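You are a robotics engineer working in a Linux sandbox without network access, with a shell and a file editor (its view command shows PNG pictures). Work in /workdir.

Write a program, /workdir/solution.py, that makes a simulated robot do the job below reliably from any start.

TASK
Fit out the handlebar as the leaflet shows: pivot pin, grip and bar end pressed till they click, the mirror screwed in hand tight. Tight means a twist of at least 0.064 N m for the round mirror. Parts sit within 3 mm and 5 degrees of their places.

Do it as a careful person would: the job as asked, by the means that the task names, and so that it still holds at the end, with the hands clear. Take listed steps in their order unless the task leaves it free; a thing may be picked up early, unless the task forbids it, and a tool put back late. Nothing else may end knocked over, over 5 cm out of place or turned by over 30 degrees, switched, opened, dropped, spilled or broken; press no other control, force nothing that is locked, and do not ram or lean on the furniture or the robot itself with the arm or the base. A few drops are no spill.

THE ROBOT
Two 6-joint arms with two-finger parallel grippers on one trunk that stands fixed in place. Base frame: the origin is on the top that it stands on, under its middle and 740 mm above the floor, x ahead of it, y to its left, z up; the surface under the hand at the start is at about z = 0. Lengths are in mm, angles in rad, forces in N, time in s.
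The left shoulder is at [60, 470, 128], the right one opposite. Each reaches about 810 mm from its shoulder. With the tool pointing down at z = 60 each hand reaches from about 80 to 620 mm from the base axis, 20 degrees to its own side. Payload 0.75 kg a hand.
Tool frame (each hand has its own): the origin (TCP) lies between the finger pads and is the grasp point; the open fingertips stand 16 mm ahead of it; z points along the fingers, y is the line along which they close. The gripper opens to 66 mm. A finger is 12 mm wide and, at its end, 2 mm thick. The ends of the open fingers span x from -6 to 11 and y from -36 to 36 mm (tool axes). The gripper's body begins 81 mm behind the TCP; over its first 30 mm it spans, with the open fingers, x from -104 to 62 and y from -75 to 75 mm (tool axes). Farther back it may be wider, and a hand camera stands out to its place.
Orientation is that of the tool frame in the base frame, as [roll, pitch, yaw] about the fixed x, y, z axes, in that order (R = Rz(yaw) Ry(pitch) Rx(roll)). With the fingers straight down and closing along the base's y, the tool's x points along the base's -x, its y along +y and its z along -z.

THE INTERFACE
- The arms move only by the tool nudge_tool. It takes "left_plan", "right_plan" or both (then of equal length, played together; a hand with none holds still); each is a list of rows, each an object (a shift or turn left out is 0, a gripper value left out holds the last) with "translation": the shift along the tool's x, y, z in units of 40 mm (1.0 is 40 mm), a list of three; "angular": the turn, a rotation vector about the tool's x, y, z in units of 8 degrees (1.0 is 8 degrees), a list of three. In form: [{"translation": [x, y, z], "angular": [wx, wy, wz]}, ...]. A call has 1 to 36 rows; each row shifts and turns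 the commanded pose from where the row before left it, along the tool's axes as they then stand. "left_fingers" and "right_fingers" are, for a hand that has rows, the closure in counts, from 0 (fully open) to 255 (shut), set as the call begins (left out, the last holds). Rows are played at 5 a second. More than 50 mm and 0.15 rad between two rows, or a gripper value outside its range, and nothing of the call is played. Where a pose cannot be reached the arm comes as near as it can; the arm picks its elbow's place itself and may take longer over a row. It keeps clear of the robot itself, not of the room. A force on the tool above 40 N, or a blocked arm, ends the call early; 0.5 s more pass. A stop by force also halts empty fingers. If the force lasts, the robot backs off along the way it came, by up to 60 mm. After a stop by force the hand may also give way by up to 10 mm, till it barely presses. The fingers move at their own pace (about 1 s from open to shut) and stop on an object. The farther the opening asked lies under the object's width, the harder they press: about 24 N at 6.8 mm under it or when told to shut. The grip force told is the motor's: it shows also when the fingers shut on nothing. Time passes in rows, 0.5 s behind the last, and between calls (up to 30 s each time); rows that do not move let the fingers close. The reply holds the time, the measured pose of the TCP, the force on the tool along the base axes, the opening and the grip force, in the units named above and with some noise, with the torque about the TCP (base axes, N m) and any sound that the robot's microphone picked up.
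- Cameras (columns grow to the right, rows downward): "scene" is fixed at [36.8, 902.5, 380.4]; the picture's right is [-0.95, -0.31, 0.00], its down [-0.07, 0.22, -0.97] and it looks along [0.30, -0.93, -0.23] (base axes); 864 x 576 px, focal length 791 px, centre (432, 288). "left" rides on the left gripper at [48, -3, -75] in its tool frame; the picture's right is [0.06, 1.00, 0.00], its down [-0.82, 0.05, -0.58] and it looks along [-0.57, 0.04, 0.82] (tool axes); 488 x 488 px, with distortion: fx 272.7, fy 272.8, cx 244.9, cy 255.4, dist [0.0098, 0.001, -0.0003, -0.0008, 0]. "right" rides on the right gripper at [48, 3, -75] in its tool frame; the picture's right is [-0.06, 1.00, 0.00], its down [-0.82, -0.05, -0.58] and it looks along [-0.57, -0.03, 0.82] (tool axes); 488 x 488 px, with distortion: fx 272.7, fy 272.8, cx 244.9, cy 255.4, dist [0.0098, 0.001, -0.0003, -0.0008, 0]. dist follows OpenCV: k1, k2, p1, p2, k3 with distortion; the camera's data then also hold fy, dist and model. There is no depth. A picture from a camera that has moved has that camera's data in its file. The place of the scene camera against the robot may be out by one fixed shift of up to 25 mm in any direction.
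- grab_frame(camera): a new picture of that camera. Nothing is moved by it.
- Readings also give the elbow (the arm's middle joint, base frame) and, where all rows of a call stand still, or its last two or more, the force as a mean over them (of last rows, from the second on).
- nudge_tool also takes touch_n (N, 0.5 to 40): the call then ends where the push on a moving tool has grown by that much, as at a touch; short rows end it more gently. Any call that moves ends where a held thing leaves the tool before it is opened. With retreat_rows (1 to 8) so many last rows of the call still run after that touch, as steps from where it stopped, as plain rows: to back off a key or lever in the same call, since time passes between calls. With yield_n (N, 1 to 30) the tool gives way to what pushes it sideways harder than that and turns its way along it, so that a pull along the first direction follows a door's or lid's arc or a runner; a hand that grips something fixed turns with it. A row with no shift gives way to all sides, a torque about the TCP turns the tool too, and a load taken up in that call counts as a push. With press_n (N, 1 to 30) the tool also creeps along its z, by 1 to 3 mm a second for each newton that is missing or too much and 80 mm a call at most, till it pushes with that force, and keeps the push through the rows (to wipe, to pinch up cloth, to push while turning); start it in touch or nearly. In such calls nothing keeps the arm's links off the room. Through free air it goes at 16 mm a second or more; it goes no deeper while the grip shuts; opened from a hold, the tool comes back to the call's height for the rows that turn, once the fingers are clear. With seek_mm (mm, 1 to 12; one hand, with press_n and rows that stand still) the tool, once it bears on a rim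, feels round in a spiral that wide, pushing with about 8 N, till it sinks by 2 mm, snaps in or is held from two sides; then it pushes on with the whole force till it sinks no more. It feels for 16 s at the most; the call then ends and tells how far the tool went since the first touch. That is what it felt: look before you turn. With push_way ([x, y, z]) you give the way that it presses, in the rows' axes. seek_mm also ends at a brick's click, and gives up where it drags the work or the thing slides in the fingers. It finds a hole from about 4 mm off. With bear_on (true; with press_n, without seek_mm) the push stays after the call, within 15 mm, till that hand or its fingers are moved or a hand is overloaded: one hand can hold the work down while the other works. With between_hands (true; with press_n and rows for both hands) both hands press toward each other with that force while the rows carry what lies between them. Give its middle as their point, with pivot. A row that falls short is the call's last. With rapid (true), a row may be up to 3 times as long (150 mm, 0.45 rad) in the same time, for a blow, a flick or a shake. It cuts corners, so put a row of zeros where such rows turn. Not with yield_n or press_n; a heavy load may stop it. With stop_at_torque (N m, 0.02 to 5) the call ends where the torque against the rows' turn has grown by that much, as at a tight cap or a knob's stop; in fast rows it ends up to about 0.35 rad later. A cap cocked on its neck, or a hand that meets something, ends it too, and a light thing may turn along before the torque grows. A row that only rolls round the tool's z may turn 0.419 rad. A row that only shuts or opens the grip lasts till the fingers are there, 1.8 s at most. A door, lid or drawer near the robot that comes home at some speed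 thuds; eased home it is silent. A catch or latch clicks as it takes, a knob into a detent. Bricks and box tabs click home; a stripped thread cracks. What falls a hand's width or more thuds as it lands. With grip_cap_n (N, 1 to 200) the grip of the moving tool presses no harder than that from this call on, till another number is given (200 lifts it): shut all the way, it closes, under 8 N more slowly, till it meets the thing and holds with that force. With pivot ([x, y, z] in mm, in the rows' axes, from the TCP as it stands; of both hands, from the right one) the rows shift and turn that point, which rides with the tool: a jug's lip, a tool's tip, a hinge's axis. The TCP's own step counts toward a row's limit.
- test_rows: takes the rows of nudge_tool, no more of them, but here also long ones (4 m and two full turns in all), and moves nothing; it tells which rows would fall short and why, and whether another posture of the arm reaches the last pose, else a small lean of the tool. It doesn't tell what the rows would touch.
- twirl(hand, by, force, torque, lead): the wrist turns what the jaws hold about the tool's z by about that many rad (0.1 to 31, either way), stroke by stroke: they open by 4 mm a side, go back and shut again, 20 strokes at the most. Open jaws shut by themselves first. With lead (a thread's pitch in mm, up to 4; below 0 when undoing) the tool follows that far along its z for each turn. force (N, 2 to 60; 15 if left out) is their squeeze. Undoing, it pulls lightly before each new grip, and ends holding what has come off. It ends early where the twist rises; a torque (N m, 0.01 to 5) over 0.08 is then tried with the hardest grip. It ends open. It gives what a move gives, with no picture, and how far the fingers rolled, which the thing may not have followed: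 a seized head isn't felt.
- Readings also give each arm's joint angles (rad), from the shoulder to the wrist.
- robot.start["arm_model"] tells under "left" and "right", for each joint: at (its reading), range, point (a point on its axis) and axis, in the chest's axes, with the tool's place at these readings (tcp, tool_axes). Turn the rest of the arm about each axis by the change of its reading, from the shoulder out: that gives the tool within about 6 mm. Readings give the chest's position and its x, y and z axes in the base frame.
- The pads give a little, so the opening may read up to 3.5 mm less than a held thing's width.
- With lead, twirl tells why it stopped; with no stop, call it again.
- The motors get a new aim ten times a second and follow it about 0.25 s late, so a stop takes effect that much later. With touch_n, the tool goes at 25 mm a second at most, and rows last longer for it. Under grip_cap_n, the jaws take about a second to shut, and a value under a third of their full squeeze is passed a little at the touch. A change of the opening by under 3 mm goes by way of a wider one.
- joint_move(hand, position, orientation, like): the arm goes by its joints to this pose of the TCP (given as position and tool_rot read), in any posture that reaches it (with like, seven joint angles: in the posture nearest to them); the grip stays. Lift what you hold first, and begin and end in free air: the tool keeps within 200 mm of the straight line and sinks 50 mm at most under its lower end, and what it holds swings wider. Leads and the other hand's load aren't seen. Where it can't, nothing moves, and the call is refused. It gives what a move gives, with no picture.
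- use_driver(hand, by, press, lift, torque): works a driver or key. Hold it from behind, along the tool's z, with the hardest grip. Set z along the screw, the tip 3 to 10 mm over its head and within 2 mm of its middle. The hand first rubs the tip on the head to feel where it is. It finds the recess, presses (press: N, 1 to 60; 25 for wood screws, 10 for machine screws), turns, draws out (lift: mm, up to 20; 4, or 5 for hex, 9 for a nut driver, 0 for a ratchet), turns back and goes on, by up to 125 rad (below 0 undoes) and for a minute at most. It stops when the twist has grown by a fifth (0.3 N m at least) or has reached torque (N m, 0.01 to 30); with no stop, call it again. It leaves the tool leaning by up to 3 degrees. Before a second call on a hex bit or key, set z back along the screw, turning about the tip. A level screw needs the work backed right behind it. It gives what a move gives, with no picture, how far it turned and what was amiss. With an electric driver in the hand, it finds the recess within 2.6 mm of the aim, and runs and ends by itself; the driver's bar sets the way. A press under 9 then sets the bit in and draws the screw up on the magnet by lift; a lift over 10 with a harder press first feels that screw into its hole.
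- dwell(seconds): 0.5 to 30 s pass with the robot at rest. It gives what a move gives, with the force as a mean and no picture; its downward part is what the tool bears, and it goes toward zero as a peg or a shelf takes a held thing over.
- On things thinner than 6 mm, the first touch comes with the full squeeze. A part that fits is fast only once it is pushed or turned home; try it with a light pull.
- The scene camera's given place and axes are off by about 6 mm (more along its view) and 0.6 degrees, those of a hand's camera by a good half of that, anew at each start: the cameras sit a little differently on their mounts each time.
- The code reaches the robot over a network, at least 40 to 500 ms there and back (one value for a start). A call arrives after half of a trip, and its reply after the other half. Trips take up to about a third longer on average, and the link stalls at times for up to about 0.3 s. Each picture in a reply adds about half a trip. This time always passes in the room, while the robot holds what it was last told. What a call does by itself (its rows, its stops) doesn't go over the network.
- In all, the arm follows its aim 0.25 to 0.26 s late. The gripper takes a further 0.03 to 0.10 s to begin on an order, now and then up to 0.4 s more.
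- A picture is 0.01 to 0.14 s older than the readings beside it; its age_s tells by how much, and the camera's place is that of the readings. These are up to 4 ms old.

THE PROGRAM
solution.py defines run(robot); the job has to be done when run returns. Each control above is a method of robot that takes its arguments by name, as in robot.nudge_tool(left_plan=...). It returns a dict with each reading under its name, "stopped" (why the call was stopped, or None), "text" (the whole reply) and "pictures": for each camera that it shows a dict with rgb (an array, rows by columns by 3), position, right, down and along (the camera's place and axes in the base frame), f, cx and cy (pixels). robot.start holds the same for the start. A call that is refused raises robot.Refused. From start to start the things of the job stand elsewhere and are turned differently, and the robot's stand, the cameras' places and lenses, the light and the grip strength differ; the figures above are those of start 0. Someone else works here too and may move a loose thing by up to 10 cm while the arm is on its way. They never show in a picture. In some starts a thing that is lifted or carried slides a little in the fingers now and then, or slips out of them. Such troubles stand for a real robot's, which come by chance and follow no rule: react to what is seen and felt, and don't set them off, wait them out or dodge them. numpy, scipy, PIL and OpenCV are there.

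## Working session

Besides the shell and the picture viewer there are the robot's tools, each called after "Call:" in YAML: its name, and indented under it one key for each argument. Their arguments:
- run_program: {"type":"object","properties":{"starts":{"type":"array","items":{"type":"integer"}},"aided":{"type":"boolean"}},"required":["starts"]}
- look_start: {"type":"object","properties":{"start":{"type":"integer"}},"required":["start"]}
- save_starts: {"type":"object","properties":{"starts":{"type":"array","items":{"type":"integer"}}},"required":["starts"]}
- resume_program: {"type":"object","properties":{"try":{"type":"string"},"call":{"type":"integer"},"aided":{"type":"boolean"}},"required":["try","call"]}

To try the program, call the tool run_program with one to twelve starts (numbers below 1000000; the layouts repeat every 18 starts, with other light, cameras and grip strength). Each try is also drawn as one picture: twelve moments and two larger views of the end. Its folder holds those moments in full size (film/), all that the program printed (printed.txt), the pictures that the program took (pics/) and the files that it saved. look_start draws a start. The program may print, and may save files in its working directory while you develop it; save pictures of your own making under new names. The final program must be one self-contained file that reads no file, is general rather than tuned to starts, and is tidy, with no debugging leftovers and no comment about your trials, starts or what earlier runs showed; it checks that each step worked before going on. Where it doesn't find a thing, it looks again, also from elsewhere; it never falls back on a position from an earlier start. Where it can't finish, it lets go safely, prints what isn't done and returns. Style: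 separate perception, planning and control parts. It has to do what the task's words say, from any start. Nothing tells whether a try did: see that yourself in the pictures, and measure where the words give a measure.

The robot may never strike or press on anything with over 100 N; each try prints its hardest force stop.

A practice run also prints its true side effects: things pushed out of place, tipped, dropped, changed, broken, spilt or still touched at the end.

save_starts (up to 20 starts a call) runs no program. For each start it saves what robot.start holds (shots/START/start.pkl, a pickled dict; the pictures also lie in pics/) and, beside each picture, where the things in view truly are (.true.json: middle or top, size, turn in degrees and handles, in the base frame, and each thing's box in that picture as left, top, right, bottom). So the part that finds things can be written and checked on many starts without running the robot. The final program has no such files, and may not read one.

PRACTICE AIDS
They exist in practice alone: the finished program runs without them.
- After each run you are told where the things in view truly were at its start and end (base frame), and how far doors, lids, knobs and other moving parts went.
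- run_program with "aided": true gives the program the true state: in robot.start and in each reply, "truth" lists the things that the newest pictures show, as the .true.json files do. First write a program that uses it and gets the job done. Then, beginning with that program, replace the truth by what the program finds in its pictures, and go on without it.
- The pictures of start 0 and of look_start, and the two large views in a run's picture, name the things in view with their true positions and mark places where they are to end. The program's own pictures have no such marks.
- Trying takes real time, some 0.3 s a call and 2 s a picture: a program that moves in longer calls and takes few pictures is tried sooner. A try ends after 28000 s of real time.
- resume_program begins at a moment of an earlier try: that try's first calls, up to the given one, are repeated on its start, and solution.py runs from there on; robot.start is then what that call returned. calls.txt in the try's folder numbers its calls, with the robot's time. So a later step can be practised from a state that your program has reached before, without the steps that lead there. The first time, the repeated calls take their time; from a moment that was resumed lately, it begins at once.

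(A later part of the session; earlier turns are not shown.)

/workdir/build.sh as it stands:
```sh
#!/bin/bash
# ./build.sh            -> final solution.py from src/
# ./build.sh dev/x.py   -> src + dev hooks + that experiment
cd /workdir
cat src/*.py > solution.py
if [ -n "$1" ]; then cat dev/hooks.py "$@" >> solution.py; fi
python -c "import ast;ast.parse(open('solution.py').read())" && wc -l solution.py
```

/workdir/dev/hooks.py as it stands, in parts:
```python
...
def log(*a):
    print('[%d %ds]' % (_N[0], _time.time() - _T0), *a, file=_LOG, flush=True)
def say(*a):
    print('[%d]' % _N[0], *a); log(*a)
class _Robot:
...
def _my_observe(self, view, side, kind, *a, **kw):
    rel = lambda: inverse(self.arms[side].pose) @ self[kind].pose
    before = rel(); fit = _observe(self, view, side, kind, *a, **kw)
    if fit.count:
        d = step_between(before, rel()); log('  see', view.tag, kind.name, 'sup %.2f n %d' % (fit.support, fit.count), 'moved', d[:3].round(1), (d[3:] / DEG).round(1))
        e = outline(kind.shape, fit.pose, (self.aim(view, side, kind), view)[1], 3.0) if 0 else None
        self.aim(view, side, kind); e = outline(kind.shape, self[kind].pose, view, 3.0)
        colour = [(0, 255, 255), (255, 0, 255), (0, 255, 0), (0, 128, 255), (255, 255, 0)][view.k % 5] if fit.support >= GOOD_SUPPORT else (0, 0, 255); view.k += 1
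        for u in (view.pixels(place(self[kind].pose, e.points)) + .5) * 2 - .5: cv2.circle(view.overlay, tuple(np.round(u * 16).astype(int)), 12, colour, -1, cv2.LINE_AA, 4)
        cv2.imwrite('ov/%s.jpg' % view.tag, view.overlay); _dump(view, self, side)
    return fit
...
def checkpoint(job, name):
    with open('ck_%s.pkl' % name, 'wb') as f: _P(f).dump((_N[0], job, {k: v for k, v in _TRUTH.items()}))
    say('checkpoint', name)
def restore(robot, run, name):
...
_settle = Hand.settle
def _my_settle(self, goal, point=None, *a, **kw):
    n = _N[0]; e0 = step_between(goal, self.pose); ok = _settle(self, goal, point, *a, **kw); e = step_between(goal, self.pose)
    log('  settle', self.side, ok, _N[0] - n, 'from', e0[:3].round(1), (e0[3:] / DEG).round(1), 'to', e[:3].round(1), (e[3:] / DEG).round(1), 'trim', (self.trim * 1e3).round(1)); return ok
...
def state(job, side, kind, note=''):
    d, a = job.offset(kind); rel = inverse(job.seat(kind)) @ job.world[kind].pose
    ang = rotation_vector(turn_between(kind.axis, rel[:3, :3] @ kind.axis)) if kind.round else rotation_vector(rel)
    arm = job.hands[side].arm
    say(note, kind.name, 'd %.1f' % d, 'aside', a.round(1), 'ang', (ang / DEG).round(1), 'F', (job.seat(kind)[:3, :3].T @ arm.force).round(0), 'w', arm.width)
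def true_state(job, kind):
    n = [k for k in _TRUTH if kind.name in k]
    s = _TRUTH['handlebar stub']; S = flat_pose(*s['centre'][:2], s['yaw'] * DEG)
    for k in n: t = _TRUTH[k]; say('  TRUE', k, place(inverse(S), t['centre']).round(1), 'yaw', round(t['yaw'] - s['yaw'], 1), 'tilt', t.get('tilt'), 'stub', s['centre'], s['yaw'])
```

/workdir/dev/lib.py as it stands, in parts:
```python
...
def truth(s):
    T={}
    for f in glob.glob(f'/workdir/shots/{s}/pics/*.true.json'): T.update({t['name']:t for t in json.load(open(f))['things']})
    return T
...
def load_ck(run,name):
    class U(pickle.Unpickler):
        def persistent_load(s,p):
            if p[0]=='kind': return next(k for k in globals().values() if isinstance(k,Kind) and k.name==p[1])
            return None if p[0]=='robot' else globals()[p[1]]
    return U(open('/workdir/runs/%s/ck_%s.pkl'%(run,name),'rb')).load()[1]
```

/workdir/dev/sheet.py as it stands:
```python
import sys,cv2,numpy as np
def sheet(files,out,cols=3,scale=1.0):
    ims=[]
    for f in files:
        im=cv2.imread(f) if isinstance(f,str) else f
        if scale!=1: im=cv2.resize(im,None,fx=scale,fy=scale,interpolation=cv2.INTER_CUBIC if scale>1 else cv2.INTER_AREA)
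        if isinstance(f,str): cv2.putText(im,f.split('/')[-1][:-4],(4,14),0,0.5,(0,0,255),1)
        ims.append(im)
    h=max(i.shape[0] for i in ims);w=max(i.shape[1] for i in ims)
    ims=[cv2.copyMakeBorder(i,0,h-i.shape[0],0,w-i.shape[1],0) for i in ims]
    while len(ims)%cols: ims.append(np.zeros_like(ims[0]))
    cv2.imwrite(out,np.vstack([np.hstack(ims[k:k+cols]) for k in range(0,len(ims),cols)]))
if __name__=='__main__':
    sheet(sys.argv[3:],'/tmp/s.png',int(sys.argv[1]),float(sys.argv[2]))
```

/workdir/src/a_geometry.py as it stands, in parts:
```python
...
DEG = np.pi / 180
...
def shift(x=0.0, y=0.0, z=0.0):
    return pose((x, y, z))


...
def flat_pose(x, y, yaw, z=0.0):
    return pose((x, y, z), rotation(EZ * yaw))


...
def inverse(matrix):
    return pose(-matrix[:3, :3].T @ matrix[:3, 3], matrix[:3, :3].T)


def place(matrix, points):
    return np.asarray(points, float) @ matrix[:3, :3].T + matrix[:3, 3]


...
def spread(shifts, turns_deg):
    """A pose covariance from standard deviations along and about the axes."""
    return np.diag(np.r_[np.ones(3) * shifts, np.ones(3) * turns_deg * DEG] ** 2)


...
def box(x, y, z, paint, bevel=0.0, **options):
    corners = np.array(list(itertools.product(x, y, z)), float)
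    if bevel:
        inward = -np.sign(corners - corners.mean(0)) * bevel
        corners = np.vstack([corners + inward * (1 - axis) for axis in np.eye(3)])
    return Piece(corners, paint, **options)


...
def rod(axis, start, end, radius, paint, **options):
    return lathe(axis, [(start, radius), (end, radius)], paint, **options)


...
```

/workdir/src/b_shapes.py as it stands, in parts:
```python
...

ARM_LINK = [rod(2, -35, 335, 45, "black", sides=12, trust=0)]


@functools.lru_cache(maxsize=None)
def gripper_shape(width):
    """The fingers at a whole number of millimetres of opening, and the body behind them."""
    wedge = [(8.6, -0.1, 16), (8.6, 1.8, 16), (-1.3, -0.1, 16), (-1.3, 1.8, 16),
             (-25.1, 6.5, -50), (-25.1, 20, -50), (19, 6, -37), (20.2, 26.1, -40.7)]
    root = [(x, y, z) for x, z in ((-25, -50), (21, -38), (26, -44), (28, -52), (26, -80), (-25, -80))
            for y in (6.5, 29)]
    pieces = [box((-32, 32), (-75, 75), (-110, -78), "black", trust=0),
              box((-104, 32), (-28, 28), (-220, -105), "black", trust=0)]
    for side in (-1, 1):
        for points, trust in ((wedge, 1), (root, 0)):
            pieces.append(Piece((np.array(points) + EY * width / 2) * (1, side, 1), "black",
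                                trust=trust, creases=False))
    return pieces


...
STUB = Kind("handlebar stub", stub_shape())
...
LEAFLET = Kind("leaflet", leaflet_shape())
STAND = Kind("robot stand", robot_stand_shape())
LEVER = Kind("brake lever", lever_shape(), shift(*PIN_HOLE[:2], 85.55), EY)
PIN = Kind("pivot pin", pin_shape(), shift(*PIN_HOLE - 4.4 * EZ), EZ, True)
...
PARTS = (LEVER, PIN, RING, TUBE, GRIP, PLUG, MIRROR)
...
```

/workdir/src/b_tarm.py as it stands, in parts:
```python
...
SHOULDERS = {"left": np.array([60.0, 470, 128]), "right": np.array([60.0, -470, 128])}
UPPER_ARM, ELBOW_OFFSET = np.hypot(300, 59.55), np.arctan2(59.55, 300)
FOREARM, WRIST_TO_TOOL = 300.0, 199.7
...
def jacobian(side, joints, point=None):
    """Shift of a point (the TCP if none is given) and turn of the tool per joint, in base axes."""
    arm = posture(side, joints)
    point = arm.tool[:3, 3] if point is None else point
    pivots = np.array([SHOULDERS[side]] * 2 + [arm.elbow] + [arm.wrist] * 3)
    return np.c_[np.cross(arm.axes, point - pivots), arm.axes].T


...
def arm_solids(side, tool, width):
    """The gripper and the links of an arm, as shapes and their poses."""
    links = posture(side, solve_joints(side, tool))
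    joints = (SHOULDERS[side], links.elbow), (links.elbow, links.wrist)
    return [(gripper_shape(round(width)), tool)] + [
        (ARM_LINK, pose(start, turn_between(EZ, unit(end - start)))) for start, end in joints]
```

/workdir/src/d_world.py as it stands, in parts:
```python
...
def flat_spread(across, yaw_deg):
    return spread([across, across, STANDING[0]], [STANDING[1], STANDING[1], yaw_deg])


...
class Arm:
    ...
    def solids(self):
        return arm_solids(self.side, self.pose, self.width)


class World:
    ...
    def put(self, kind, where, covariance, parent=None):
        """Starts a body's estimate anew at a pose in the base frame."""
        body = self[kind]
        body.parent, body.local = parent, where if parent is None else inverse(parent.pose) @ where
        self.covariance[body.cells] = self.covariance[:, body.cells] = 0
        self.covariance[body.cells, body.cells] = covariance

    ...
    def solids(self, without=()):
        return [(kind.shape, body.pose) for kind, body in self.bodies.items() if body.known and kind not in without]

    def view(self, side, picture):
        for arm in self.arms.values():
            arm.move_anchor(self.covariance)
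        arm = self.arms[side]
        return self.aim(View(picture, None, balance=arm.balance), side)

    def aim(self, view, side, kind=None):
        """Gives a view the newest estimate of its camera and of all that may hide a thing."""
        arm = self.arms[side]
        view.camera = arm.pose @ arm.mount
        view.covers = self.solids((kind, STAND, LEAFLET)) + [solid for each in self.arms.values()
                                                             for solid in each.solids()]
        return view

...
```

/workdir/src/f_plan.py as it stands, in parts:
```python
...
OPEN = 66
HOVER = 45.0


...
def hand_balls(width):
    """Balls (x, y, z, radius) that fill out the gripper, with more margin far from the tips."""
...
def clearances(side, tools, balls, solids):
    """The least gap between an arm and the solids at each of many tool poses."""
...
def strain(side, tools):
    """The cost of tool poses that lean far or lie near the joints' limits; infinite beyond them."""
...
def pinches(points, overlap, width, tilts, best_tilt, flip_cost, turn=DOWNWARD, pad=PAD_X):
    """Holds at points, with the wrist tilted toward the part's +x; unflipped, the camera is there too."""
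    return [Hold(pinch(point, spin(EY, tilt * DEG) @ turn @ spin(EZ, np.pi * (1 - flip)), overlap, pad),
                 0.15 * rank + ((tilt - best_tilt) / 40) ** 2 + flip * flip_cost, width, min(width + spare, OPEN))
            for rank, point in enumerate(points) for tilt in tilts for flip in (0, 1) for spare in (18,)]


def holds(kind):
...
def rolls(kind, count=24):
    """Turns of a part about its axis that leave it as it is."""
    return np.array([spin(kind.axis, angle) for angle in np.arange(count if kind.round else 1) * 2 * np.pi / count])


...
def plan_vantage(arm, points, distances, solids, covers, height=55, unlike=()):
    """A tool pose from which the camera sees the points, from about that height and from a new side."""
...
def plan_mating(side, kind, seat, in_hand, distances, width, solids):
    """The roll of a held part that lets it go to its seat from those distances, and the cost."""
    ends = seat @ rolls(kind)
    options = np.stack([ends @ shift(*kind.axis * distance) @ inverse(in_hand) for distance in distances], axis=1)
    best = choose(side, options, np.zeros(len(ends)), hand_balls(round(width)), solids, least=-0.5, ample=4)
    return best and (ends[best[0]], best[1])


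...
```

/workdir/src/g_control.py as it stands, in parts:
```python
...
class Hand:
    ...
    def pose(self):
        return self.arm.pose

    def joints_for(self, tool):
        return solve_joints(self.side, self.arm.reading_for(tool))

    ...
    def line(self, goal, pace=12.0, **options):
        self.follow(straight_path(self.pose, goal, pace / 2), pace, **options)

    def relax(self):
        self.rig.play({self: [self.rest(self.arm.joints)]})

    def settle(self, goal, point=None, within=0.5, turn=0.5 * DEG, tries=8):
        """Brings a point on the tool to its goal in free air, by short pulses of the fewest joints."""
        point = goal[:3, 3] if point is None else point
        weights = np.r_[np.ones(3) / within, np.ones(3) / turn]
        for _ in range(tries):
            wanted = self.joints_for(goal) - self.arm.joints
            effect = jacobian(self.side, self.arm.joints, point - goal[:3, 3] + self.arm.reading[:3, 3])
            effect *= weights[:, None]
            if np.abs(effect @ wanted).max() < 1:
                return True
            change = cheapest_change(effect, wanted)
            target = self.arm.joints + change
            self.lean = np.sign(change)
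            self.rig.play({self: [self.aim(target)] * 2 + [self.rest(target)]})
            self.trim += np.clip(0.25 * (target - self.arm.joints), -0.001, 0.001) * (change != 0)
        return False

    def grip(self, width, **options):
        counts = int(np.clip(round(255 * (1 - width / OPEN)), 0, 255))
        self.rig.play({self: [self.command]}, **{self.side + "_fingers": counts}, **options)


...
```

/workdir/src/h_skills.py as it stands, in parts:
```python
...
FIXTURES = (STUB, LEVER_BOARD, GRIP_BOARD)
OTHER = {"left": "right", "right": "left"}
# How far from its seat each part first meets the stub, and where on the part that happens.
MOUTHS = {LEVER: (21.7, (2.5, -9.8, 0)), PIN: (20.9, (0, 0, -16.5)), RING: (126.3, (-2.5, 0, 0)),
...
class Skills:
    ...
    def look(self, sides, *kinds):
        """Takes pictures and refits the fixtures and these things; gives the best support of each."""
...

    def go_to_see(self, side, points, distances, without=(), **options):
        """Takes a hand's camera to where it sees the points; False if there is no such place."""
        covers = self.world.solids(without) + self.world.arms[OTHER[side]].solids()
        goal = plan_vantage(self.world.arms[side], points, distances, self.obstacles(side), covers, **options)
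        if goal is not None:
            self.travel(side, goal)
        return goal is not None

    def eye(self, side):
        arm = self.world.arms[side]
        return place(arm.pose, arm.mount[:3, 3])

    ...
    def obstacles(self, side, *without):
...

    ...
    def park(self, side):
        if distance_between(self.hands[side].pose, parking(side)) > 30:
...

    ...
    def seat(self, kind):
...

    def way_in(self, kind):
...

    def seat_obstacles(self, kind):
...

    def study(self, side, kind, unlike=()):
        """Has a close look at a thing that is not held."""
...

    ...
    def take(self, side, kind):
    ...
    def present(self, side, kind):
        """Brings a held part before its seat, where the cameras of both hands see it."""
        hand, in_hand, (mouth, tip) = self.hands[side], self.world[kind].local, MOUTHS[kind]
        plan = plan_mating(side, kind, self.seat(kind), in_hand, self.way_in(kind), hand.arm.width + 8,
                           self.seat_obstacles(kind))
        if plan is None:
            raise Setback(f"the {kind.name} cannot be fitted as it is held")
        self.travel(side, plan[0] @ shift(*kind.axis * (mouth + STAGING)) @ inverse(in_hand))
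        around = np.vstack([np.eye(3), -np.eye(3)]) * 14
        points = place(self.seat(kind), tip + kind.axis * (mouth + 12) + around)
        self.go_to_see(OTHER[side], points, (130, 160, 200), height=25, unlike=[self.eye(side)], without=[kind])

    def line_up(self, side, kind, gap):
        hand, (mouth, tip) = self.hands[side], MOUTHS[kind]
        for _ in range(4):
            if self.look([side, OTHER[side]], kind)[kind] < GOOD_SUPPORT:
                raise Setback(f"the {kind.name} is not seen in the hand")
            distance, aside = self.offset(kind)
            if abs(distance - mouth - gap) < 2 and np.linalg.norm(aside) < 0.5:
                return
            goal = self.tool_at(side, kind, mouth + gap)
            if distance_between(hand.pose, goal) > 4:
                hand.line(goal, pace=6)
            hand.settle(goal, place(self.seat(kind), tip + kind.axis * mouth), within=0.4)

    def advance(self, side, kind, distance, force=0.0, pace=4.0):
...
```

```bash
cd /workdir && grep -v "board" runs/012_start10/log.txt | cut -c1-190; python dev/sheet.py 3 0.55 runs/012_start10/ov/{038_l,042_l,113_l,113_r,126_l,126_r}.jpg
```

```text
[35 3s] restore diff [-0.05 -0.08 -0.1   0.    0.    0.  ]
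[35 3s] restore diff [-0.19  0.12 -0.   -0.    0.   -0.  ]
[38 10s]   see 038_l handlebar stub sup 0.74 n 277 moved [ 0.2 -1.7 -0.1] [-0.  0. -0.]
[38 10s]   see 038_l brake lever sup 0.72 n 199 moved [-2.3  2.5  0. ] [ 0.4 -2.8 -5.1]
[38 10s] [[  0.28   0.96   0.03 103.98]
 [ -0.96   0.28   0.03 238.83]
 [  0.02  -0.04   1.     5.93]
 [  0.     0.     0.     1.  ]]
[41 14s]   see 041_l handlebar stub sup 0.72 n 186 moved [ 0.9 -1.1 -0.3] [ 0.   0.1 -0.2]
[41 14s]   see 041_l brake lever sup 0.64 n 202 moved [-0.1  0.1  1.4] [ 0.1  0.5 -0. ]
[44 17s]   settle left True 1 from [-1.6  0.7 -0.8] [ 0.1 -0.   0.2] to [-1.4  0.3 -1. ] [0.2 0.1 0.3] trim [ 0.   0.   1.  -0.4  0.   0. ]
[46 20s]   settle left True 1 from [-2.  -0.1 -1. ] [ 0.1 -0.1  0.1] to [-0.4 -0.7 -0.1] [0.3 0.4 0.3] trim [ 0.  -0.1  1.  -0.4  0.1  0. ]
[48 23s] width 8.6
[54 42s]   see 054_l handlebar stub sup 0.85 n 63 moved [ 0.4  0.9 -0.2] [0.1 0.  0.1]
[54 43s]   see 054_r handlebar stub sup 0.79 n 458 moved [-1.   0.8  0.7] [ 0.2  0.3 -0.1]
[54 43s]   see 054_l brake lever sup 0.61 n 243 moved [ 0.8 -2.   1.9] [2.1 2.4 2.1]
[54 43s]   see 054_r brake lever sup 0.75 n 141 moved [ 0.3 -0.1  0.2] [ 1.  -0.4  0.3]
[63 57s]   settle left False 8 from [-1.3  0.2  0.6] [-0.1 -0.1 -0.1] to [-0.3 -0.5  0.7] [0.  0.1 0.3] trim [ 0.  -0.1  1.  -0.4  1.4  3.1]
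[66 61s]   see 066_l handlebar stub sup 0.79 n 114 moved [ 1.8 -2.2  0.4] [-0.2  0.1  0.2]
[66 61s]   see 066_r handlebar stub sup 0.77 n 455 moved [-0.2  0.1 -0.1] [-0.  -0.  -0.1]
[66 61s]   see 066_l brake lever sup 0.63 n 222 moved [-0.   0.1  0.2] [ 0.2  0.1 -0. ]
[66 61s]   see 066_r brake lever sup 0.72 n 149 moved [ 0.3 -0.8 -1.4] [ 0.1 -0.4  0.1]
[70 67s]   settle left True 3 from [ 1.1 -0.8  1.6] [0.2 0.4 0.2] to [ 0.1  0.1 -0. ] [-0.1  0.2  0.2] trim [ 0.  -0.1  1.  -0.4  1.3  1.1]
[73 71s]   see 073_l handlebar stub sup 0.79 n 119 moved [ 0.1 -0.2 -0.5] [-0.  0.  0.]
[73 71s]   see 073_r handlebar stub sup 0.80 n 452 moved [-0.1  0.  -0. ] [-0. -0. -0.]
[73 71s]   see 073_l brake lever sup 0.62 n 242 moved [-0.   0.   0.1] [ 0.   0.1 -0. ]
[73 71s]   see 073_r brake lever sup 0.76 n 147 moved [ 0.1 -0.5 -0.8] [ 0.1 -0.2  0.1]
[81 84s]   settle left False 8 from [ 0.3 -0.3  0.3] [-0.2  0.1  0.3] to [-0.5  0.   0.5] [-0.3 -0.1 -0.2] trim [ 0.  -0.1  0.1 -0.4  1.5  1. ]
[84 87s]   see 084_l handlebar stub sup 0.78 n 111 moved [ 0.2 -0.2 -0.2] [-0.1  0.   0. ]
[84 87s]   see 084_r handlebar stub sup 0.79 n 453 moved [-0.1  0.   0. ] [ 0. -0.  0.]
[84 87s]   see 084_l brake lever sup 0.60 n 242 moved [-0.   0.   0.1] [ 0.  0. -0.]
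[84 87s]   see 084_r brake lever sup 0.74 n 147 moved [ 0.1 -0.  -0.1] [ 0.  -0.1  0. ]
[87 91s]   settle left True 3 from [-0.2  0.2  0.6] [-0.4 -0.2 -0.2] to [ 0.4 -0.2 -0.1] [-0.3 -0.  -0.1] trim [ 0.  -0.1 -1.9 -0.4  2.6  1. ]
[87 91s]  brake lever d 31.5 aside [-0.4  0.  -0.2] ang [ 0.3 -0.1  0.1] F [9. 4. 1.] w 8.6
[90 95s]   see 090_l handlebar stub sup 0.78 n 117 moved [ 0.  -0.2 -0. ] [-0.  0.  0.]
[90 96s]   see 090_r handlebar stub sup 0.79 n 453 moved [-0.  0. -0.] [ 0. -0.  0.]
[90 96s]   see 090_l brake lever sup 0.60 n 239 moved [0.  0.  0.1] [ 0.  0. -0.]
[90 96s]   see 090_r brake lever sup 0.75 n 149 moved [ 0.1 -0.1 -0.1] [ 0.  -0.1  0. ]
[99 108s]   settle left False 8 from [-0.2 -0.9  0.1] [0.1 0.  0. ] to [0.1 0.6 1.4] [-0.4 -0.   0. ] trim [ 0.  -0.1 -3.1  0.4  2.4 -0.5]
[102 112s]   see 102_l handlebar stub sup 0.79 n 121 moved [-0.  -0.2 -0.2] [0. 0. 0.]
[102 112s]   see 102_r handlebar stub sup 0.76 n 454 moved [-0.  0. -0.] [ 0. -0.  0.]
[102 112s]   see 102_l brake lever sup 0.64 n 239 moved [-0.  0.  0.] [ 0.1  0.  -0. ]
[102 112s]   see 102_r brake lever sup 0.72 n 111 moved [ 0.  -0.3 -0.4] [ 0. -0.  0.]
[110 123s]   settle left False 8 from [0.1 0.3 1.7] [-0.5  0.1  0.1] to [-0.1  0.5 -0.3] [-0.6 -0.2 -0.3] trim [ 0.  -0.1 -4.6 -0.   3.2  0.2]
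[113 126s]   see 113_l handlebar stub sup 0.78 n 121 moved [ 0.1 -0.2 -0.1] [-0.  0.  0.]
[113 127s]   see 113_r handlebar stub sup 0.76 n 456 moved [-0.  0. -0.] [ 0. -0.  0.]
[113 127s]   see 113_l brake lever sup 0.63 n 239 moved [-0.   0.   0.1] [ 0.1  0.  -0. ]
[113 127s]   see 113_r brake lever sup 0.74 n 116 moved [ 0.  -0.1 -0.1] [ 0.  0. -0.]
[113 127s]  brake lever d 25.0 aside [ 0.2  0.  -0.3] ang [ 0.7 -0.1  0.3] F [ 3.  1. -1.] w 8.6
[113 127s] checkpoint lined
[114 129s] to 16 brake lever d 16.7 aside [0.5 0.  0.4] ang [ 0.3 -0.2  0. ] F [14.  5.  1.] w 8.6
[115 131s] to 8 brake lever d 8.4 aside [0.6 0.  0.9] ang [ 0.2 -0.2 -0. ] F [14.  6.  1.] w 8.6
[116 133s] to 0 brake lever d 1.0 aside [0.8 0.  1. ] ang [ 0.2 -0.2 -0. ] F [13.  6. -0.] w 8.6
[117 135s] push brake lever d -0.7 aside [0.6 0.  1.8] ang [-0.4 -0.3 -0.6] F [ 0.  6. -4.] w 8.6
[120 138s]   see 120_l handlebar stub sup 0.83 n 208 moved [-0.1  0.4  0. ] [0.3 0.1 0.1]
[120 139s]   see 120_l brake lever sup 0.40 n 202 moved [0. 0. 0.] [0. 0. 0.]
[120 139s] seen brake lever d -0.6 aside [0.7 0.  2. ] ang [-0.7 -0.4 -0.8] F [ 3.  6. -3.] w 8.6
[120 139s]   TRUE brake lever [ 2.1 46.3 87. ] yaw -4.0 tilt 1 stub [259.0, -17.0, 57.0] -80.0
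[121 140s] relaxed brake lever d 0.3 aside [0.1 0.  2.7] ang [-0.6 -0.4 -1.1] F [-2.  0. -3.] w 8.6
[126 146s]   see 126_l handlebar stub sup 0.82 n 292 moved [0.2 0.4 0.4] [0.1 0.  0.1]
[126 147s]   see 126_r handlebar stub sup 0.78 n 419 moved [-0. -0. -0.] [ 0. -0. -0.]
[126 147s]   see 126_l brake lever sup 0.70 n 149 moved [0.1 1.3 1.3] [ 1.2  4.1 -0.9]
[126 147s]   see 126_r brake lever sup 0.64 n 130 moved [ 0.9 -0.4 -3.4] [ 0.2 -1.4  0.3]
[126 147s] released brake lever d 1.4 aside [0.7 0.  0.2] ang [ 1.   2.4 -1.6] F [4. 1. 1.] w 22.6
[126 147s]   TRUE brake lever [ 2.3 47.3 82. ] yaw -3.0 tilt 2 stub [259.0, -17.0, 57.0] -80.0
[126 147s] checkpoint lever[ WARN:0@0.033] global loadsave.cpp:275 findDecoder imread_('runs/012_start10/ov/042_l.jpg'): can't open/read file: check file path/integrity
Traceback (most recent call last):
  File "/workdir/dev/sheet.py", line 14, in <module>
    sheet(sys.argv[3:],'/tmp/s.png',int(sys.argv[1]),float(sys.argv[2]))
    ~~~~~^^^^^^^^^^^^^^^^^^^^^^^^^^^^^^^^^^^^^^^^^^^^^^^^^^^^^^^^^^^^^^^
  File "/workdir/dev/sheet.py", line 6, in sheet
    if scale!=1: im=cv2.resize(im,None,fx=scale,fy=scale,interpolation=cv2.INTER_CUBIC if scale>1 else cv2.INTER_AREA)
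                    ~~~~~~~~~~^^^^^^^^^^^^^^^^^^^^^^^^^^^^^^^^^^^^^^^^^^^^^^^^^^^^^^^^^^^^^^^^^^^^^^^^^^^^^^^^^^^^^^^^
cv2.error: OpenCV(4.12.0) /io/opencv/modules/imgproc/src/resize.cpp:4208: error: (-215:Assertion failed) !ssize.empty() in function 'resize'
```

View /tmp/s.png

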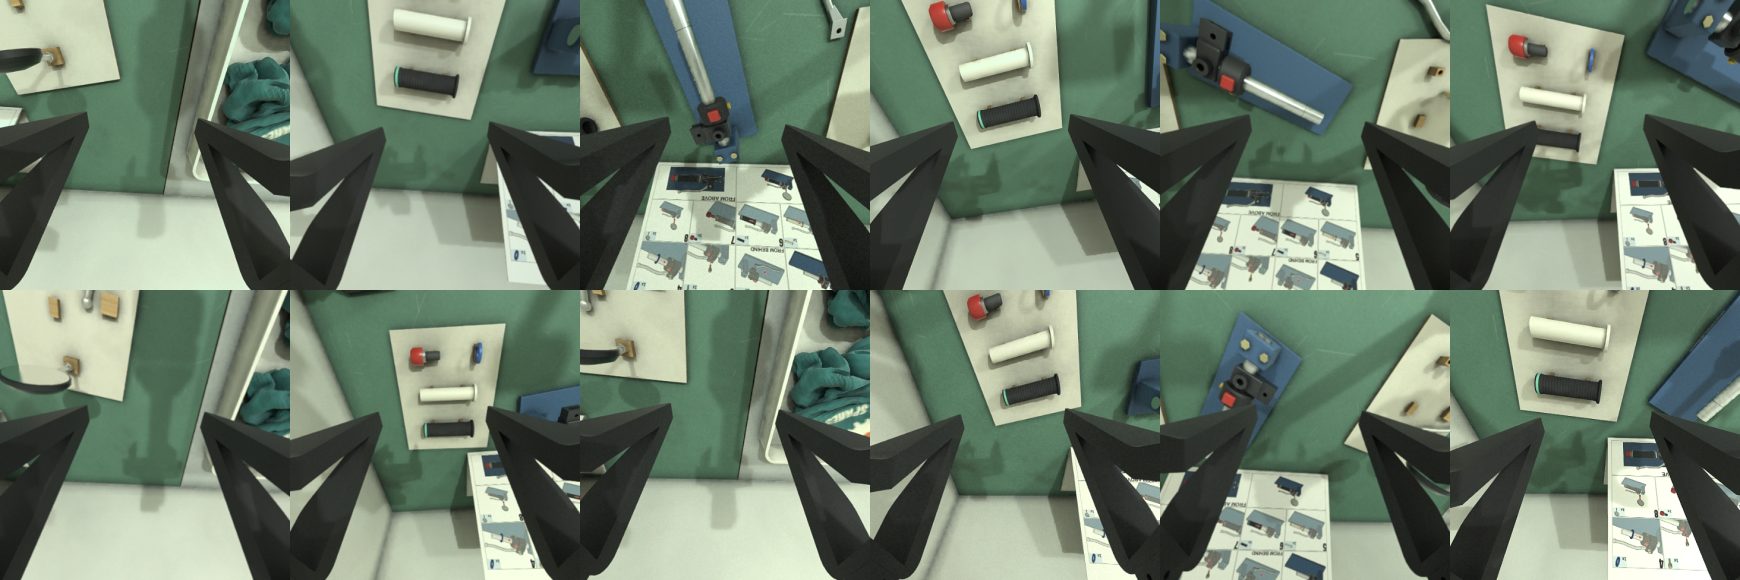

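```bash
cd /workdir && python dev/sheet.py 3 0.55 runs/012_start10/ov/{038_l,113_l,113_r,120_r,126_l,126_r}.jpg
```

```text
(no output)
```

View /tmp/s.png

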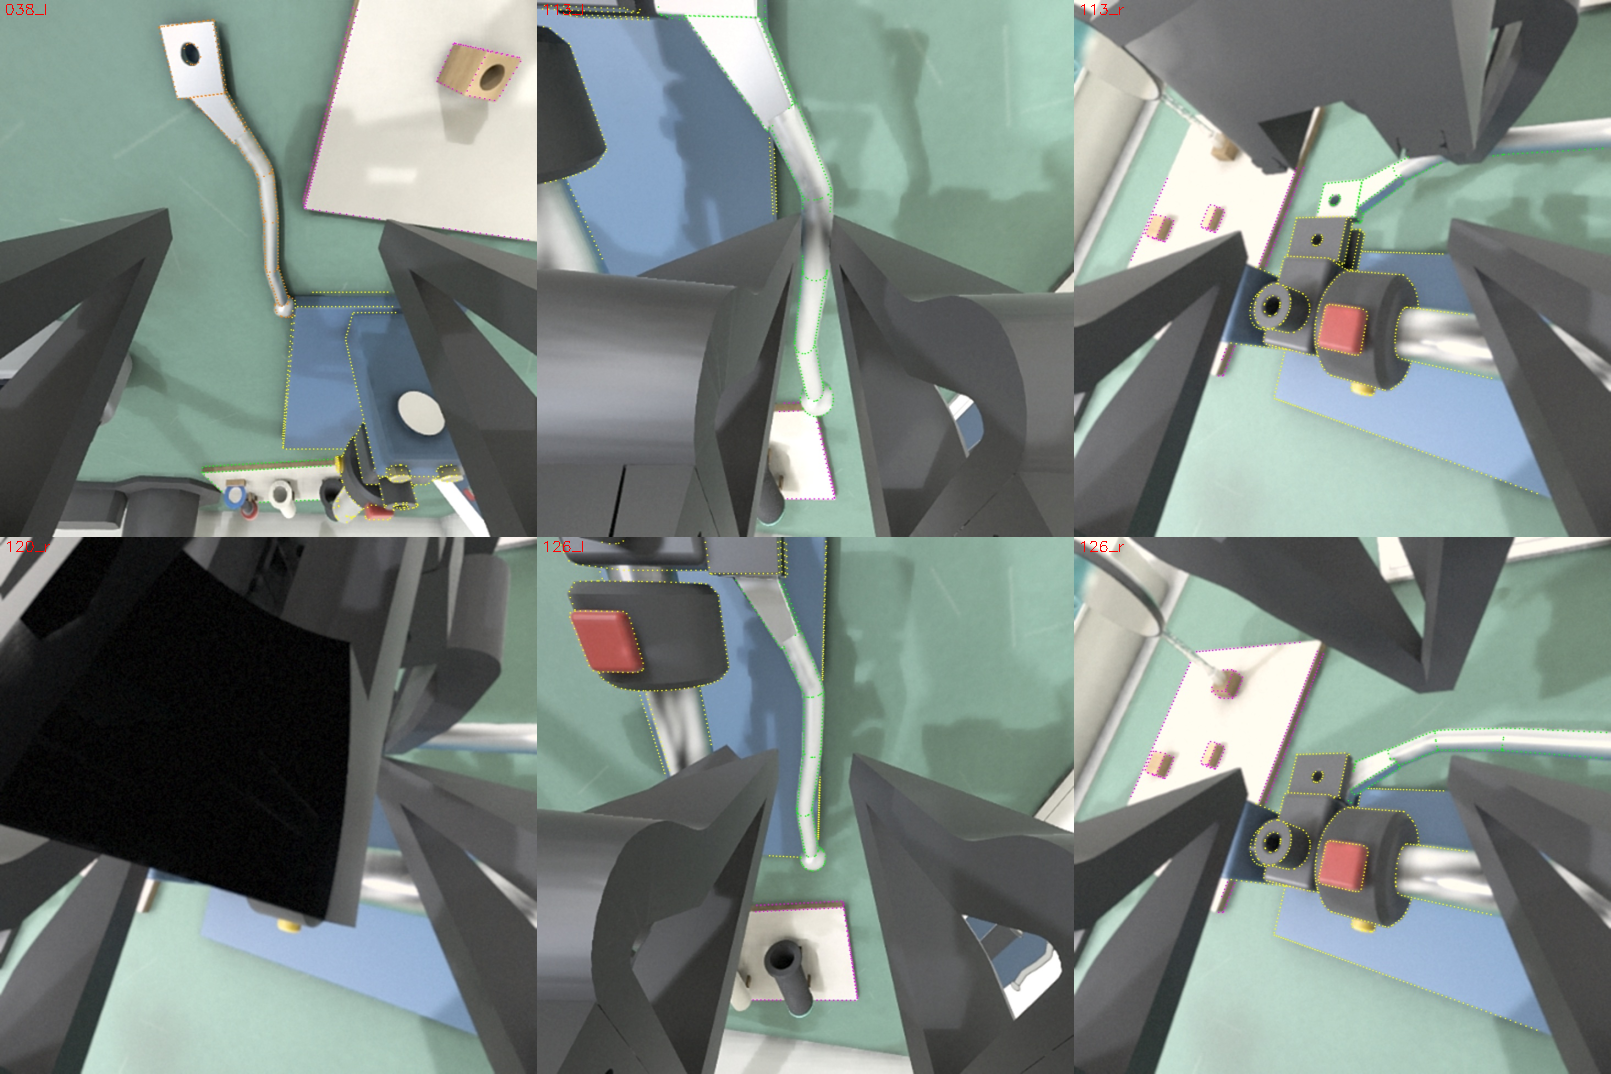

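```bash
cd /workdir && python - <<'EOF'
p='/workdir/src/h_skills.py'; s=open(p).read()
s=s.replace('''    def go_to_see(self, side, points, distances, without=(), **options):
        """Takes a hand's camera to where it sees the points; False if there is no such place."""
        covers = self.world.solids(without) + self.world.arms[OTHER[side]].solids()
        goal = plan_vantage(self.world.arms[side], points, distances, self.obstacles(side), covers, **options)
''','''    def go_to_see(self, side, points, distances, without=(), reserved=(), **options):
        """Takes a hand's camera to where it sees the points; False if there is no such place."""
        covers = [*self.world.solids(without), *self.world.arms[OTHER[side]].solids(), *reserved]
        goal = plan_vantage(self.world.arms[side], points, distances, [*self.obstacles(side), *reserved], covers,
                            **options)
''')
s=s.replace('''        self.go_to_see(OTHER[side], points, (130, 160, 200), height=25, unlike=[self.eye(side)], without=[kind])
''','''        stroke = [solid for distance in np.linspace(0, mouth, int(mouth / 50) + 2) for solid in arm_solids(
            side, plan[0] @ shift(*kind.axis * distance) @ inverse(in_hand), hand.arm.width)[:1]]
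        self.go_to_see(OTHER[side], points, (130, 160, 200, 250), [kind], stroke, height=25, unlike=[self.eye(side)])
''')
s=s.replace('''            if abs(distance - mouth - gap) < 2 and np.linalg.norm(aside) < 0.5:
                return
''','''            if abs(distance - mouth - gap) < 2 and np.linalg.norm(aside) < 0.7:
                return
''')
s=s.replace('''            hand.settle(goal, place(self.seat(kind), tip + kind.axis * mouth), within=0.4)
''','''            hand.settle(goal, self.seat(kind) @ shift(*tip + kind.axis * mouth), 0.5 + kind.axis, DEG, tries=5)
''')
open(p,'w').write(s)
p='/workdir/src/g_control.py'; s=open(p).read()
old=s[s.index("    def settle("):s.index("            if np.abs(effect @ wanted)")]
new='''    def settle(self, goal, frame=None, within=0.5, turn=0.5 * DEG, tries=8):
        """Brings a frame on the tool to its goal in free air, by short pulses of the fewest joints."""
        frame = goal if frame is None else frame
        weights = np.kron(np.eye(2), frame[:3, :3].T) / np.r_[np.ones(3) * within, np.ones(3) * turn][:, None]
        for _ in range(tries):
            wanted = self.joints_for(goal) - self.arm.joints
            point = frame[:3, 3] - goal[:3, 3] + self.arm.reading[:3, 3]
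            effect = weights @ jacobian(self.side, self.arm.joints, point)
'''
s=s.replace(old,new)
open(p,'w').write(s)
p='/workdir/src/b_shapes.py'; s=open(p).read()
s=s.replace('''              box((-104, 32), (-28, 28), (-220, -105), "black", trust=0)]''','''              box((32, 68), (-22, 22), (-110, -66), "black", trust=0),
              box((-104, 32), (-28, 28), (-220, -105), "black", trust=0)]''')
open(p,'w').write(s)
p='/workdir/dev/hooks.py'; s=open(p).read()
s=s.replace("def _my_settle(self, goal, point=None, *a, **kw):","def _my_settle(self, goal, point=None, *a, **kw):")
s=s.replace("    if fit.count:\n","    if fit.count:\n").replace("log('  see', view.tag","(kind in PARTS or kind is STUB) and log('  see', view.tag")
open(p,'w').write(s)
EOF
grep -n "piece.trust\]\[1:\]" src/*.py; cat > dev/x3.py <<'EOF'
def run(robot):
    robot = _Robot(robot); job = restore(robot, '012_start10', 'lever'); w = job.world
    job.park('right')
    side, kind = 'left', PIN; hand = job.hands[side]
    job.study(side, kind); say(w[kind].pose[:3, 3]); job.take(side, kind); say('width', hand.arm.width, w[kind].local)
    job.present(side, kind); job.line_up(side, kind, 8); state(job, side, kind); job.line_up(side, kind, 2.5); state(job, side, kind)
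    checkpoint(job, 'lined')
    for d in (17, 12, 6):
        job.advance(side, kind, d); state(job, side, kind, 'to %d' % d)
    job.look(['left', 'right'], kind, LEVER); state(job, side, kind, 'seen'); true_state(job, kind); true_state(job, LEVER)
    for f in (0, 5, 10, 15):
        job.advance(side, kind, 0, f); state(job, side, kind, 'push %d' % f)
    job.look(['left', 'right'], kind, LEVER); state(job, side, kind, 'seen'); true_state(job, kind); true_state(job, LEVER)
    hand.relax(); state(job, side, kind, 'relaxed')
    hand.grip(hand.arm.width + 14); w.put(kind, w[kind].pose, spread(1.5, 2), w[STUB])
    hand.line(hand.pose @ shift(z=-HOVER), pace=8)
    job.look(['left', 'right'], kind); state(job, side, kind, 'released'); true_state(job, kind)
    checkpoint(job, 'pin')
EOF
./build.sh dev/x3.py
```

```text
src/f_plan.py:24:    finger = edge_points([piece for piece in gripper_shape(width) if piece.trust][1:], 5.0)
1705 solution.py
```

Call:
resume_program:
  try: "012_start10"
  call: 126
  aided: true

```text
start 10: the program crashed; ended at 237 s after 5 calls; force stops 0; side effects: none; picture: runs/013_start10/film.png
truly, at the start (base frame, mm): handlebar stub middle [328.0, -48.0, 57.0], turned -90.0 degrees; brake lever middle [141.0, 172.0, 6.0], turned -70.0 degrees; blue thrust ring middle [181.0, -341.0, 30.0], turned -35.0 degrees; throttle tube middle [271.0, -372.0, 31.0], turned -53.0 degrees; pivot pin middle [453.0, 64.0, 17.0], turned 176.0 degrees; hand grip middle [351.0, -343.0, 35.0], turned 118.0 degrees; red bar end middle [215.0, -437.0, 29.0], turned 110.0 degrees; round mirror middle [387.0, 296.0, 95.0], turned -89.0 degrees; lever board middle [301.0, 294.0, 17.0], turned -89.0 degrees; grip board middle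 [290.0, -365.0, 12.0], turned -70.0 degrees; teal t-shirt middle [213.0, 732.0, 40.0], its own corners (two of the hem, then the upper outer ends) [[278.0, 752.0, 6.0], [266.0, 762.0, 6.0], [298.0, 727.0, 5.0], [249.0, 847.0, 44.0]], the middle of its top edge [165.0, 764.0, 80.0], 12% lying open; washing basket middle [343.0, 734.0, 43.0], turned -90.0 degrees; teal t-shirt middle [465.0, 742.0, 38.0], its own corners (two of the hem, then the upper outer ends) [[337.0, 791.0, 6.0], [407.0, 634.0, 6.0], [484.0, 661.0, 18.0], [428.0, 795.0, 5.0]], the middle of its top edge [508.0, 660.0, 8.0], 13% lying open
truly, at the end (base frame, mm): handlebar stub middle [259.0, -17.0, 57.0], turned -80.0 degrees; brake lever middle [306.0, -11.0, 82.0], turned -83.0 degrees; blue thrust ring middle [181.0, -341.0, 30.0], turned -35.0 degrees; throttle tube middle [271.0, -372.0, 31.0], turned -53.0 degrees; pivot pin middle [453.0, 64.0, 17.0], turned 176.0 degrees; hand grip middle [351.0, -343.0, 35.0], turned 118.0 degrees; red bar end middle [215.0, -437.0, 29.0], turned 110.0 degrees; round mirror middle [387.0, 296.0, 95.0], turned -89.0 degrees; handlebar leaflet middle [601.0, -67.0, 133.0], turned -91.0 degrees; lever board middle [301.0, 294.0, 17.0], turned -89.0 degrees; grip board middle [290.0, -365.0, 12.0], turned -70.0 degrees
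[131] [453.27  64.15  17.21]
Traceback (most recent call last):
  File "solution.py", line 1692, in run
    job.study(side, kind); say(w[kind].pose[:3, 3]); job.take(side, kind); say('width', hand.arm.width, w[kind].local)
                                                     ~~~~~~~~^^^^^^^^^^^^
  File "solution.py", line 1510, in take
    hold, goal = self.hover(side, kind)
                 ~~~~~~~~~~^^^^^^^^^^^^
  File "solution.py", line 1498, in hover
    raise Setback(f"no way to take the {kind.name}")
<run_path>.Setback: no way to take the pivot pin
```

```bash
cd /workdir && cat > /tmp/t1.py <<'EOF'
exec(open('/workdir/dev/lib.py').read())
job=load_ck('012_start10','lever'); w=job.world; kind=PIN
print(w[PIN].pose[:3,3], w[LEAFLET].pose[:3,3])
for side in ('left','right'):
  for hold in sorted(holds(kind),key=lambda h:h.cost)[:9]:
    poses=w[kind].pose@rolls(kind,36)
    opt=np.stack([poses@hold.tool@shift(z=-b) for b in (0,12,HOVER)],axis=1)
    st=strain(side,opt).max(1); cl=clearances(side,opt.reshape(-1,4,4),hand_balls(round(hold.opening)),w.solids([PIN])).reshape(36,3).min(1)
    print(side,hold.tool[:3,2],np.isfinite(st).sum(),cl[np.isfinite(st)].round(0),plan_mating(side,kind,job.seat(kind),inverse(hold.tool),job.way_in(kind),hold.width+8,job.seat_obstacles(kind)) is not None)
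print(truth(10)['handlebar leaflet'])
EOF
python /tmp/t1.py; python dev/sheet.py 2 0.6 runs/013_start10/ov/131_l.jpg runs/012_start10/ov/012_l.jpg runs/010_start10/ov/012_l.jpg 2>/dev/null || python dev/sheet.py 2 0.6 runs/013_start10/ov/131_l.jpg runs/010_start10/ov/012_l.jpg
```

```text
Traceback (most recent call last):
  File "/tmp/t1.py", line 3, in <module>
    print(w[PIN].pose[:3,3], w[LEAFLET].pose[:3,3])
                             ~~~~~~~~~~~~~~~^^^^^^
TypeError: 'NoneType' object is not subscriptable
```

View /tmp/s.png

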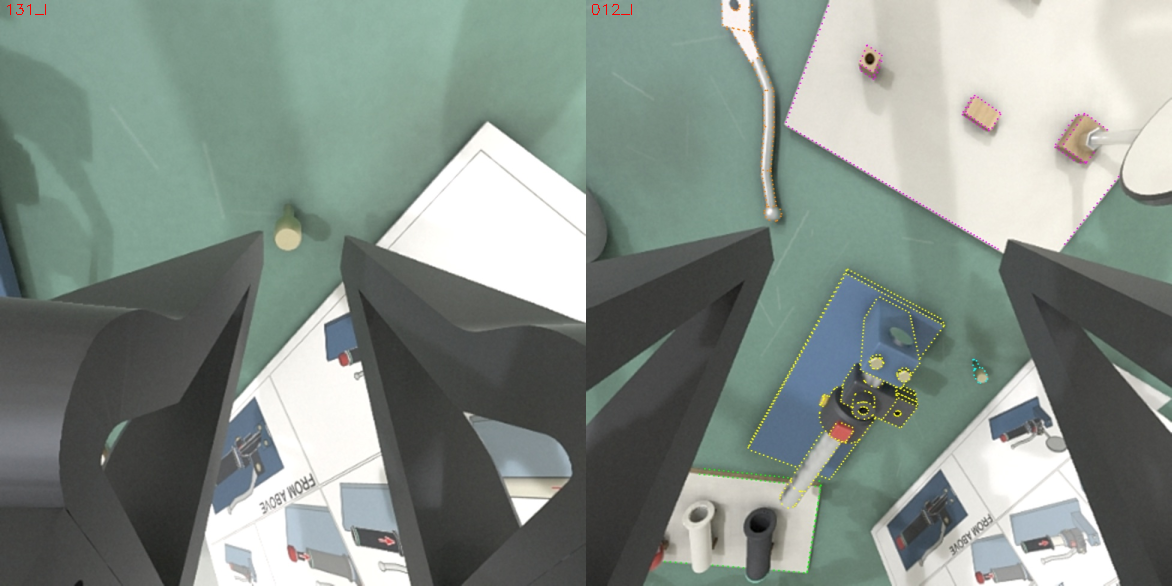

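```bash
cd /workdir && python - <<'EOF'
p='/workdir/src/b_shapes.py'; s=open(p).read()
s=s.replace('''              box((32, 68), (-22, 22), (-110, -66), "black", trust=0),\n''','')
s=s.replace('''ARM_LINK = [rod(2, -35, 335, 45, "black", sides=12, trust=0)]
''','''ARM_LINK = [rod(2, -35, 335, 45, "black", sides=12, trust=0)]
HAND_CAMERA = [box((32, 68), (-22, 22), (-110, -66), "black", trust=0)]
''')
open(p,'w').write(s)
p='/workdir/src/b_tarm.py'; s=open(p).read()
s=s.replace("return [(gripper_shape(round(width)), tool)] + [","return [(gripper_shape(round(width)), tool), (HAND_CAMERA, tool)] + [")
open(p,'w').write(s)
p='/workdir/src/d_world.py'; s=open(p).read()
s=s.replace('''        view.covers = self.solids((kind, STAND, LEAFLET)) + [solid for each in self.arms.values()
                                                             for solid in each.solids()]
''','''        view.covers = self.solids((kind, STAND, LEAFLET)) + arm.solids()[:1] + self.arms[OTHER[side]].solids()
''')
open(p,'w').write(s)
p='/workdir/src/h_skills.py'; s=open(p).read()
s=s.replace('''OTHER = {"left": "right", "right": "left"}\n''','').replace("hand.arm.width)[:1]]","hand.arm.width)[:2]]")
open(p,'w').write(s)
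p='/workdir/src/b_tarm.py'; s=open(p).read()
s=s.replace("UPPER_ARM, ELBOW_OFFSET =",'OTHER = {"left": "right", "right": "left"}\nUPPER_ARM, ELBOW_OFFSET =')
open(p,'w').write(s)
EOF
sed -i 's/^print(w\[PIN\].pose.*/w.put(LEAFLET, flat_pose(601,-67,-1*DEG)@shift(-96.5),flat_spread(3,1))/; /truth(10)/d' /tmp/t1.py; python /tmp/t1.py
```

```text
left [ 0.82  0.   -0.57] 16 [-36. -43. -29. -33. -22. -41. -31. -20. -17. -17. -31. -39. -14.  -9. -23. -43.] True
left [ 0.82  0.   -0.57] 16 [ -8. -10. -15. -11.  -9. -39. -26. -17. -15. -14. -25. -33. -14.  -4.  -8.  -9.] True
left [ 0.71  0.   -0.71] 14 [-42. -44. -28. -35. -37. -26. -18. -10.   1.  -2.  -7. -18. -19. -34.] True
left [ 0.71  0.   -0.71] 14 [  4.  -1.  -7.  -1.  10. -21. -14.  -6.   4.   4.   5.  10.  14.  10.] True
left [ 0.5   0.   -0.87] 16 [-20. -20. -23. -19. -10. -12.  -0.   5.  13.  22.   2.  -4.   8.  22.   5. -14.] True
left [ 0.5   0.   -0.87] 18 [21. 21. 21. 21. 21.  1.  4.  9. 16. 21. 21. 21. 21. 21. 21. 21. 21. 21.] True
left [ 0.26  0.   -0.97] 18 [21. 21. 19. 22. 22. 22. -2. 11. 17. 20. 22. 22. 22. 22. 22. 22. 22. 22.] True
left [ 0.26  0.   -0.97] 20 [22. 22. 22. 22. 22. 22. 22. 21. 21. 22. 22. 22. 22. 22. 22. 22. 22. 22. 22. 22.] True
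left [ 0.  0. -1.] 34 [23. 23. 23. 23. 23. 23. 23. 23. 23. 23. 23. 23. 23. 23. 23. 23. 19. 16. 15. 17. 20. 23. 23. 23. 23. 23. 23. 23. 23. 23. 23. 23. 23. 23.] True
right [ 0.82  0.   -0.57] 9 [-36. -43. -29. -33.  -1.  -1.  -1. -11. -26.] True
right [ 0.82  0.   -0.57] 9 [ -8. -10. -15. -11.  10.  20.   5.  -8. -19.] True
right [ 0.71  0.   -0.71] 11 [-42. -44. -28. -35. -37. -30. -12.  17.  21.  11.  -2.] True
right [ 0.71  0.   -0.71] 11 [ 4. -1. -7. -1. 10. 13. 15. 21. 21. 13.  2.] True
right [ 0.5   0.   -0.87] 8 [-20. -23. -19. -10.  22.  22.  21.  12.] True
right [ 0.5   0.   -0.87] 9 [21. 21. 21. 21. 21. 21. 21. 21. 21.] True
right [ 0.26  0.   -0.97] 0 [] True
right [ 0.26  0.   -0.97] 0 [] True
right [ 0.  0. -1.] 0 [] False
```

```bash
cd /workdir && python - <<'EOF'
p='/workdir/src/f_plan.py'; s=open(p).read()
s=s.replace('''+ flip * flip_cost, width, min(width + spare, OPEN))
            for rank, point in enumerate(points) for tilt in tilts for flip in (0, 1) for spare in (18,)]''','''+ flip * flip_cost, width, min(width + SPARE, OPEN))
            for rank, point in enumerate(points) for tilt in tilts for flip in range(1 + (flip_cost < np.inf))]''')
s=s.replace("+ flip * flip_cost, width","+ flip * min(flip_cost, 9), width").replace("HOVER = 45.0\n","HOVER, SPARE = 45.0, 18.0\n")
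open(p,'w').write(s)
p='/workdir/dev/x3.py'; s=open(p).read()
s=s.replace("    job.park('right')\n","    w.put(LEAFLET, flat_pose(601,-67,-1*DEG)@shift(-96.5),flat_spread(3,1)); job.hands['left'].grip(OPEN); job.park('right')\n")
open(p,'w').write(s)
EOF
./build.sh dev/x3.py
```

```text
1704 solution.py
```

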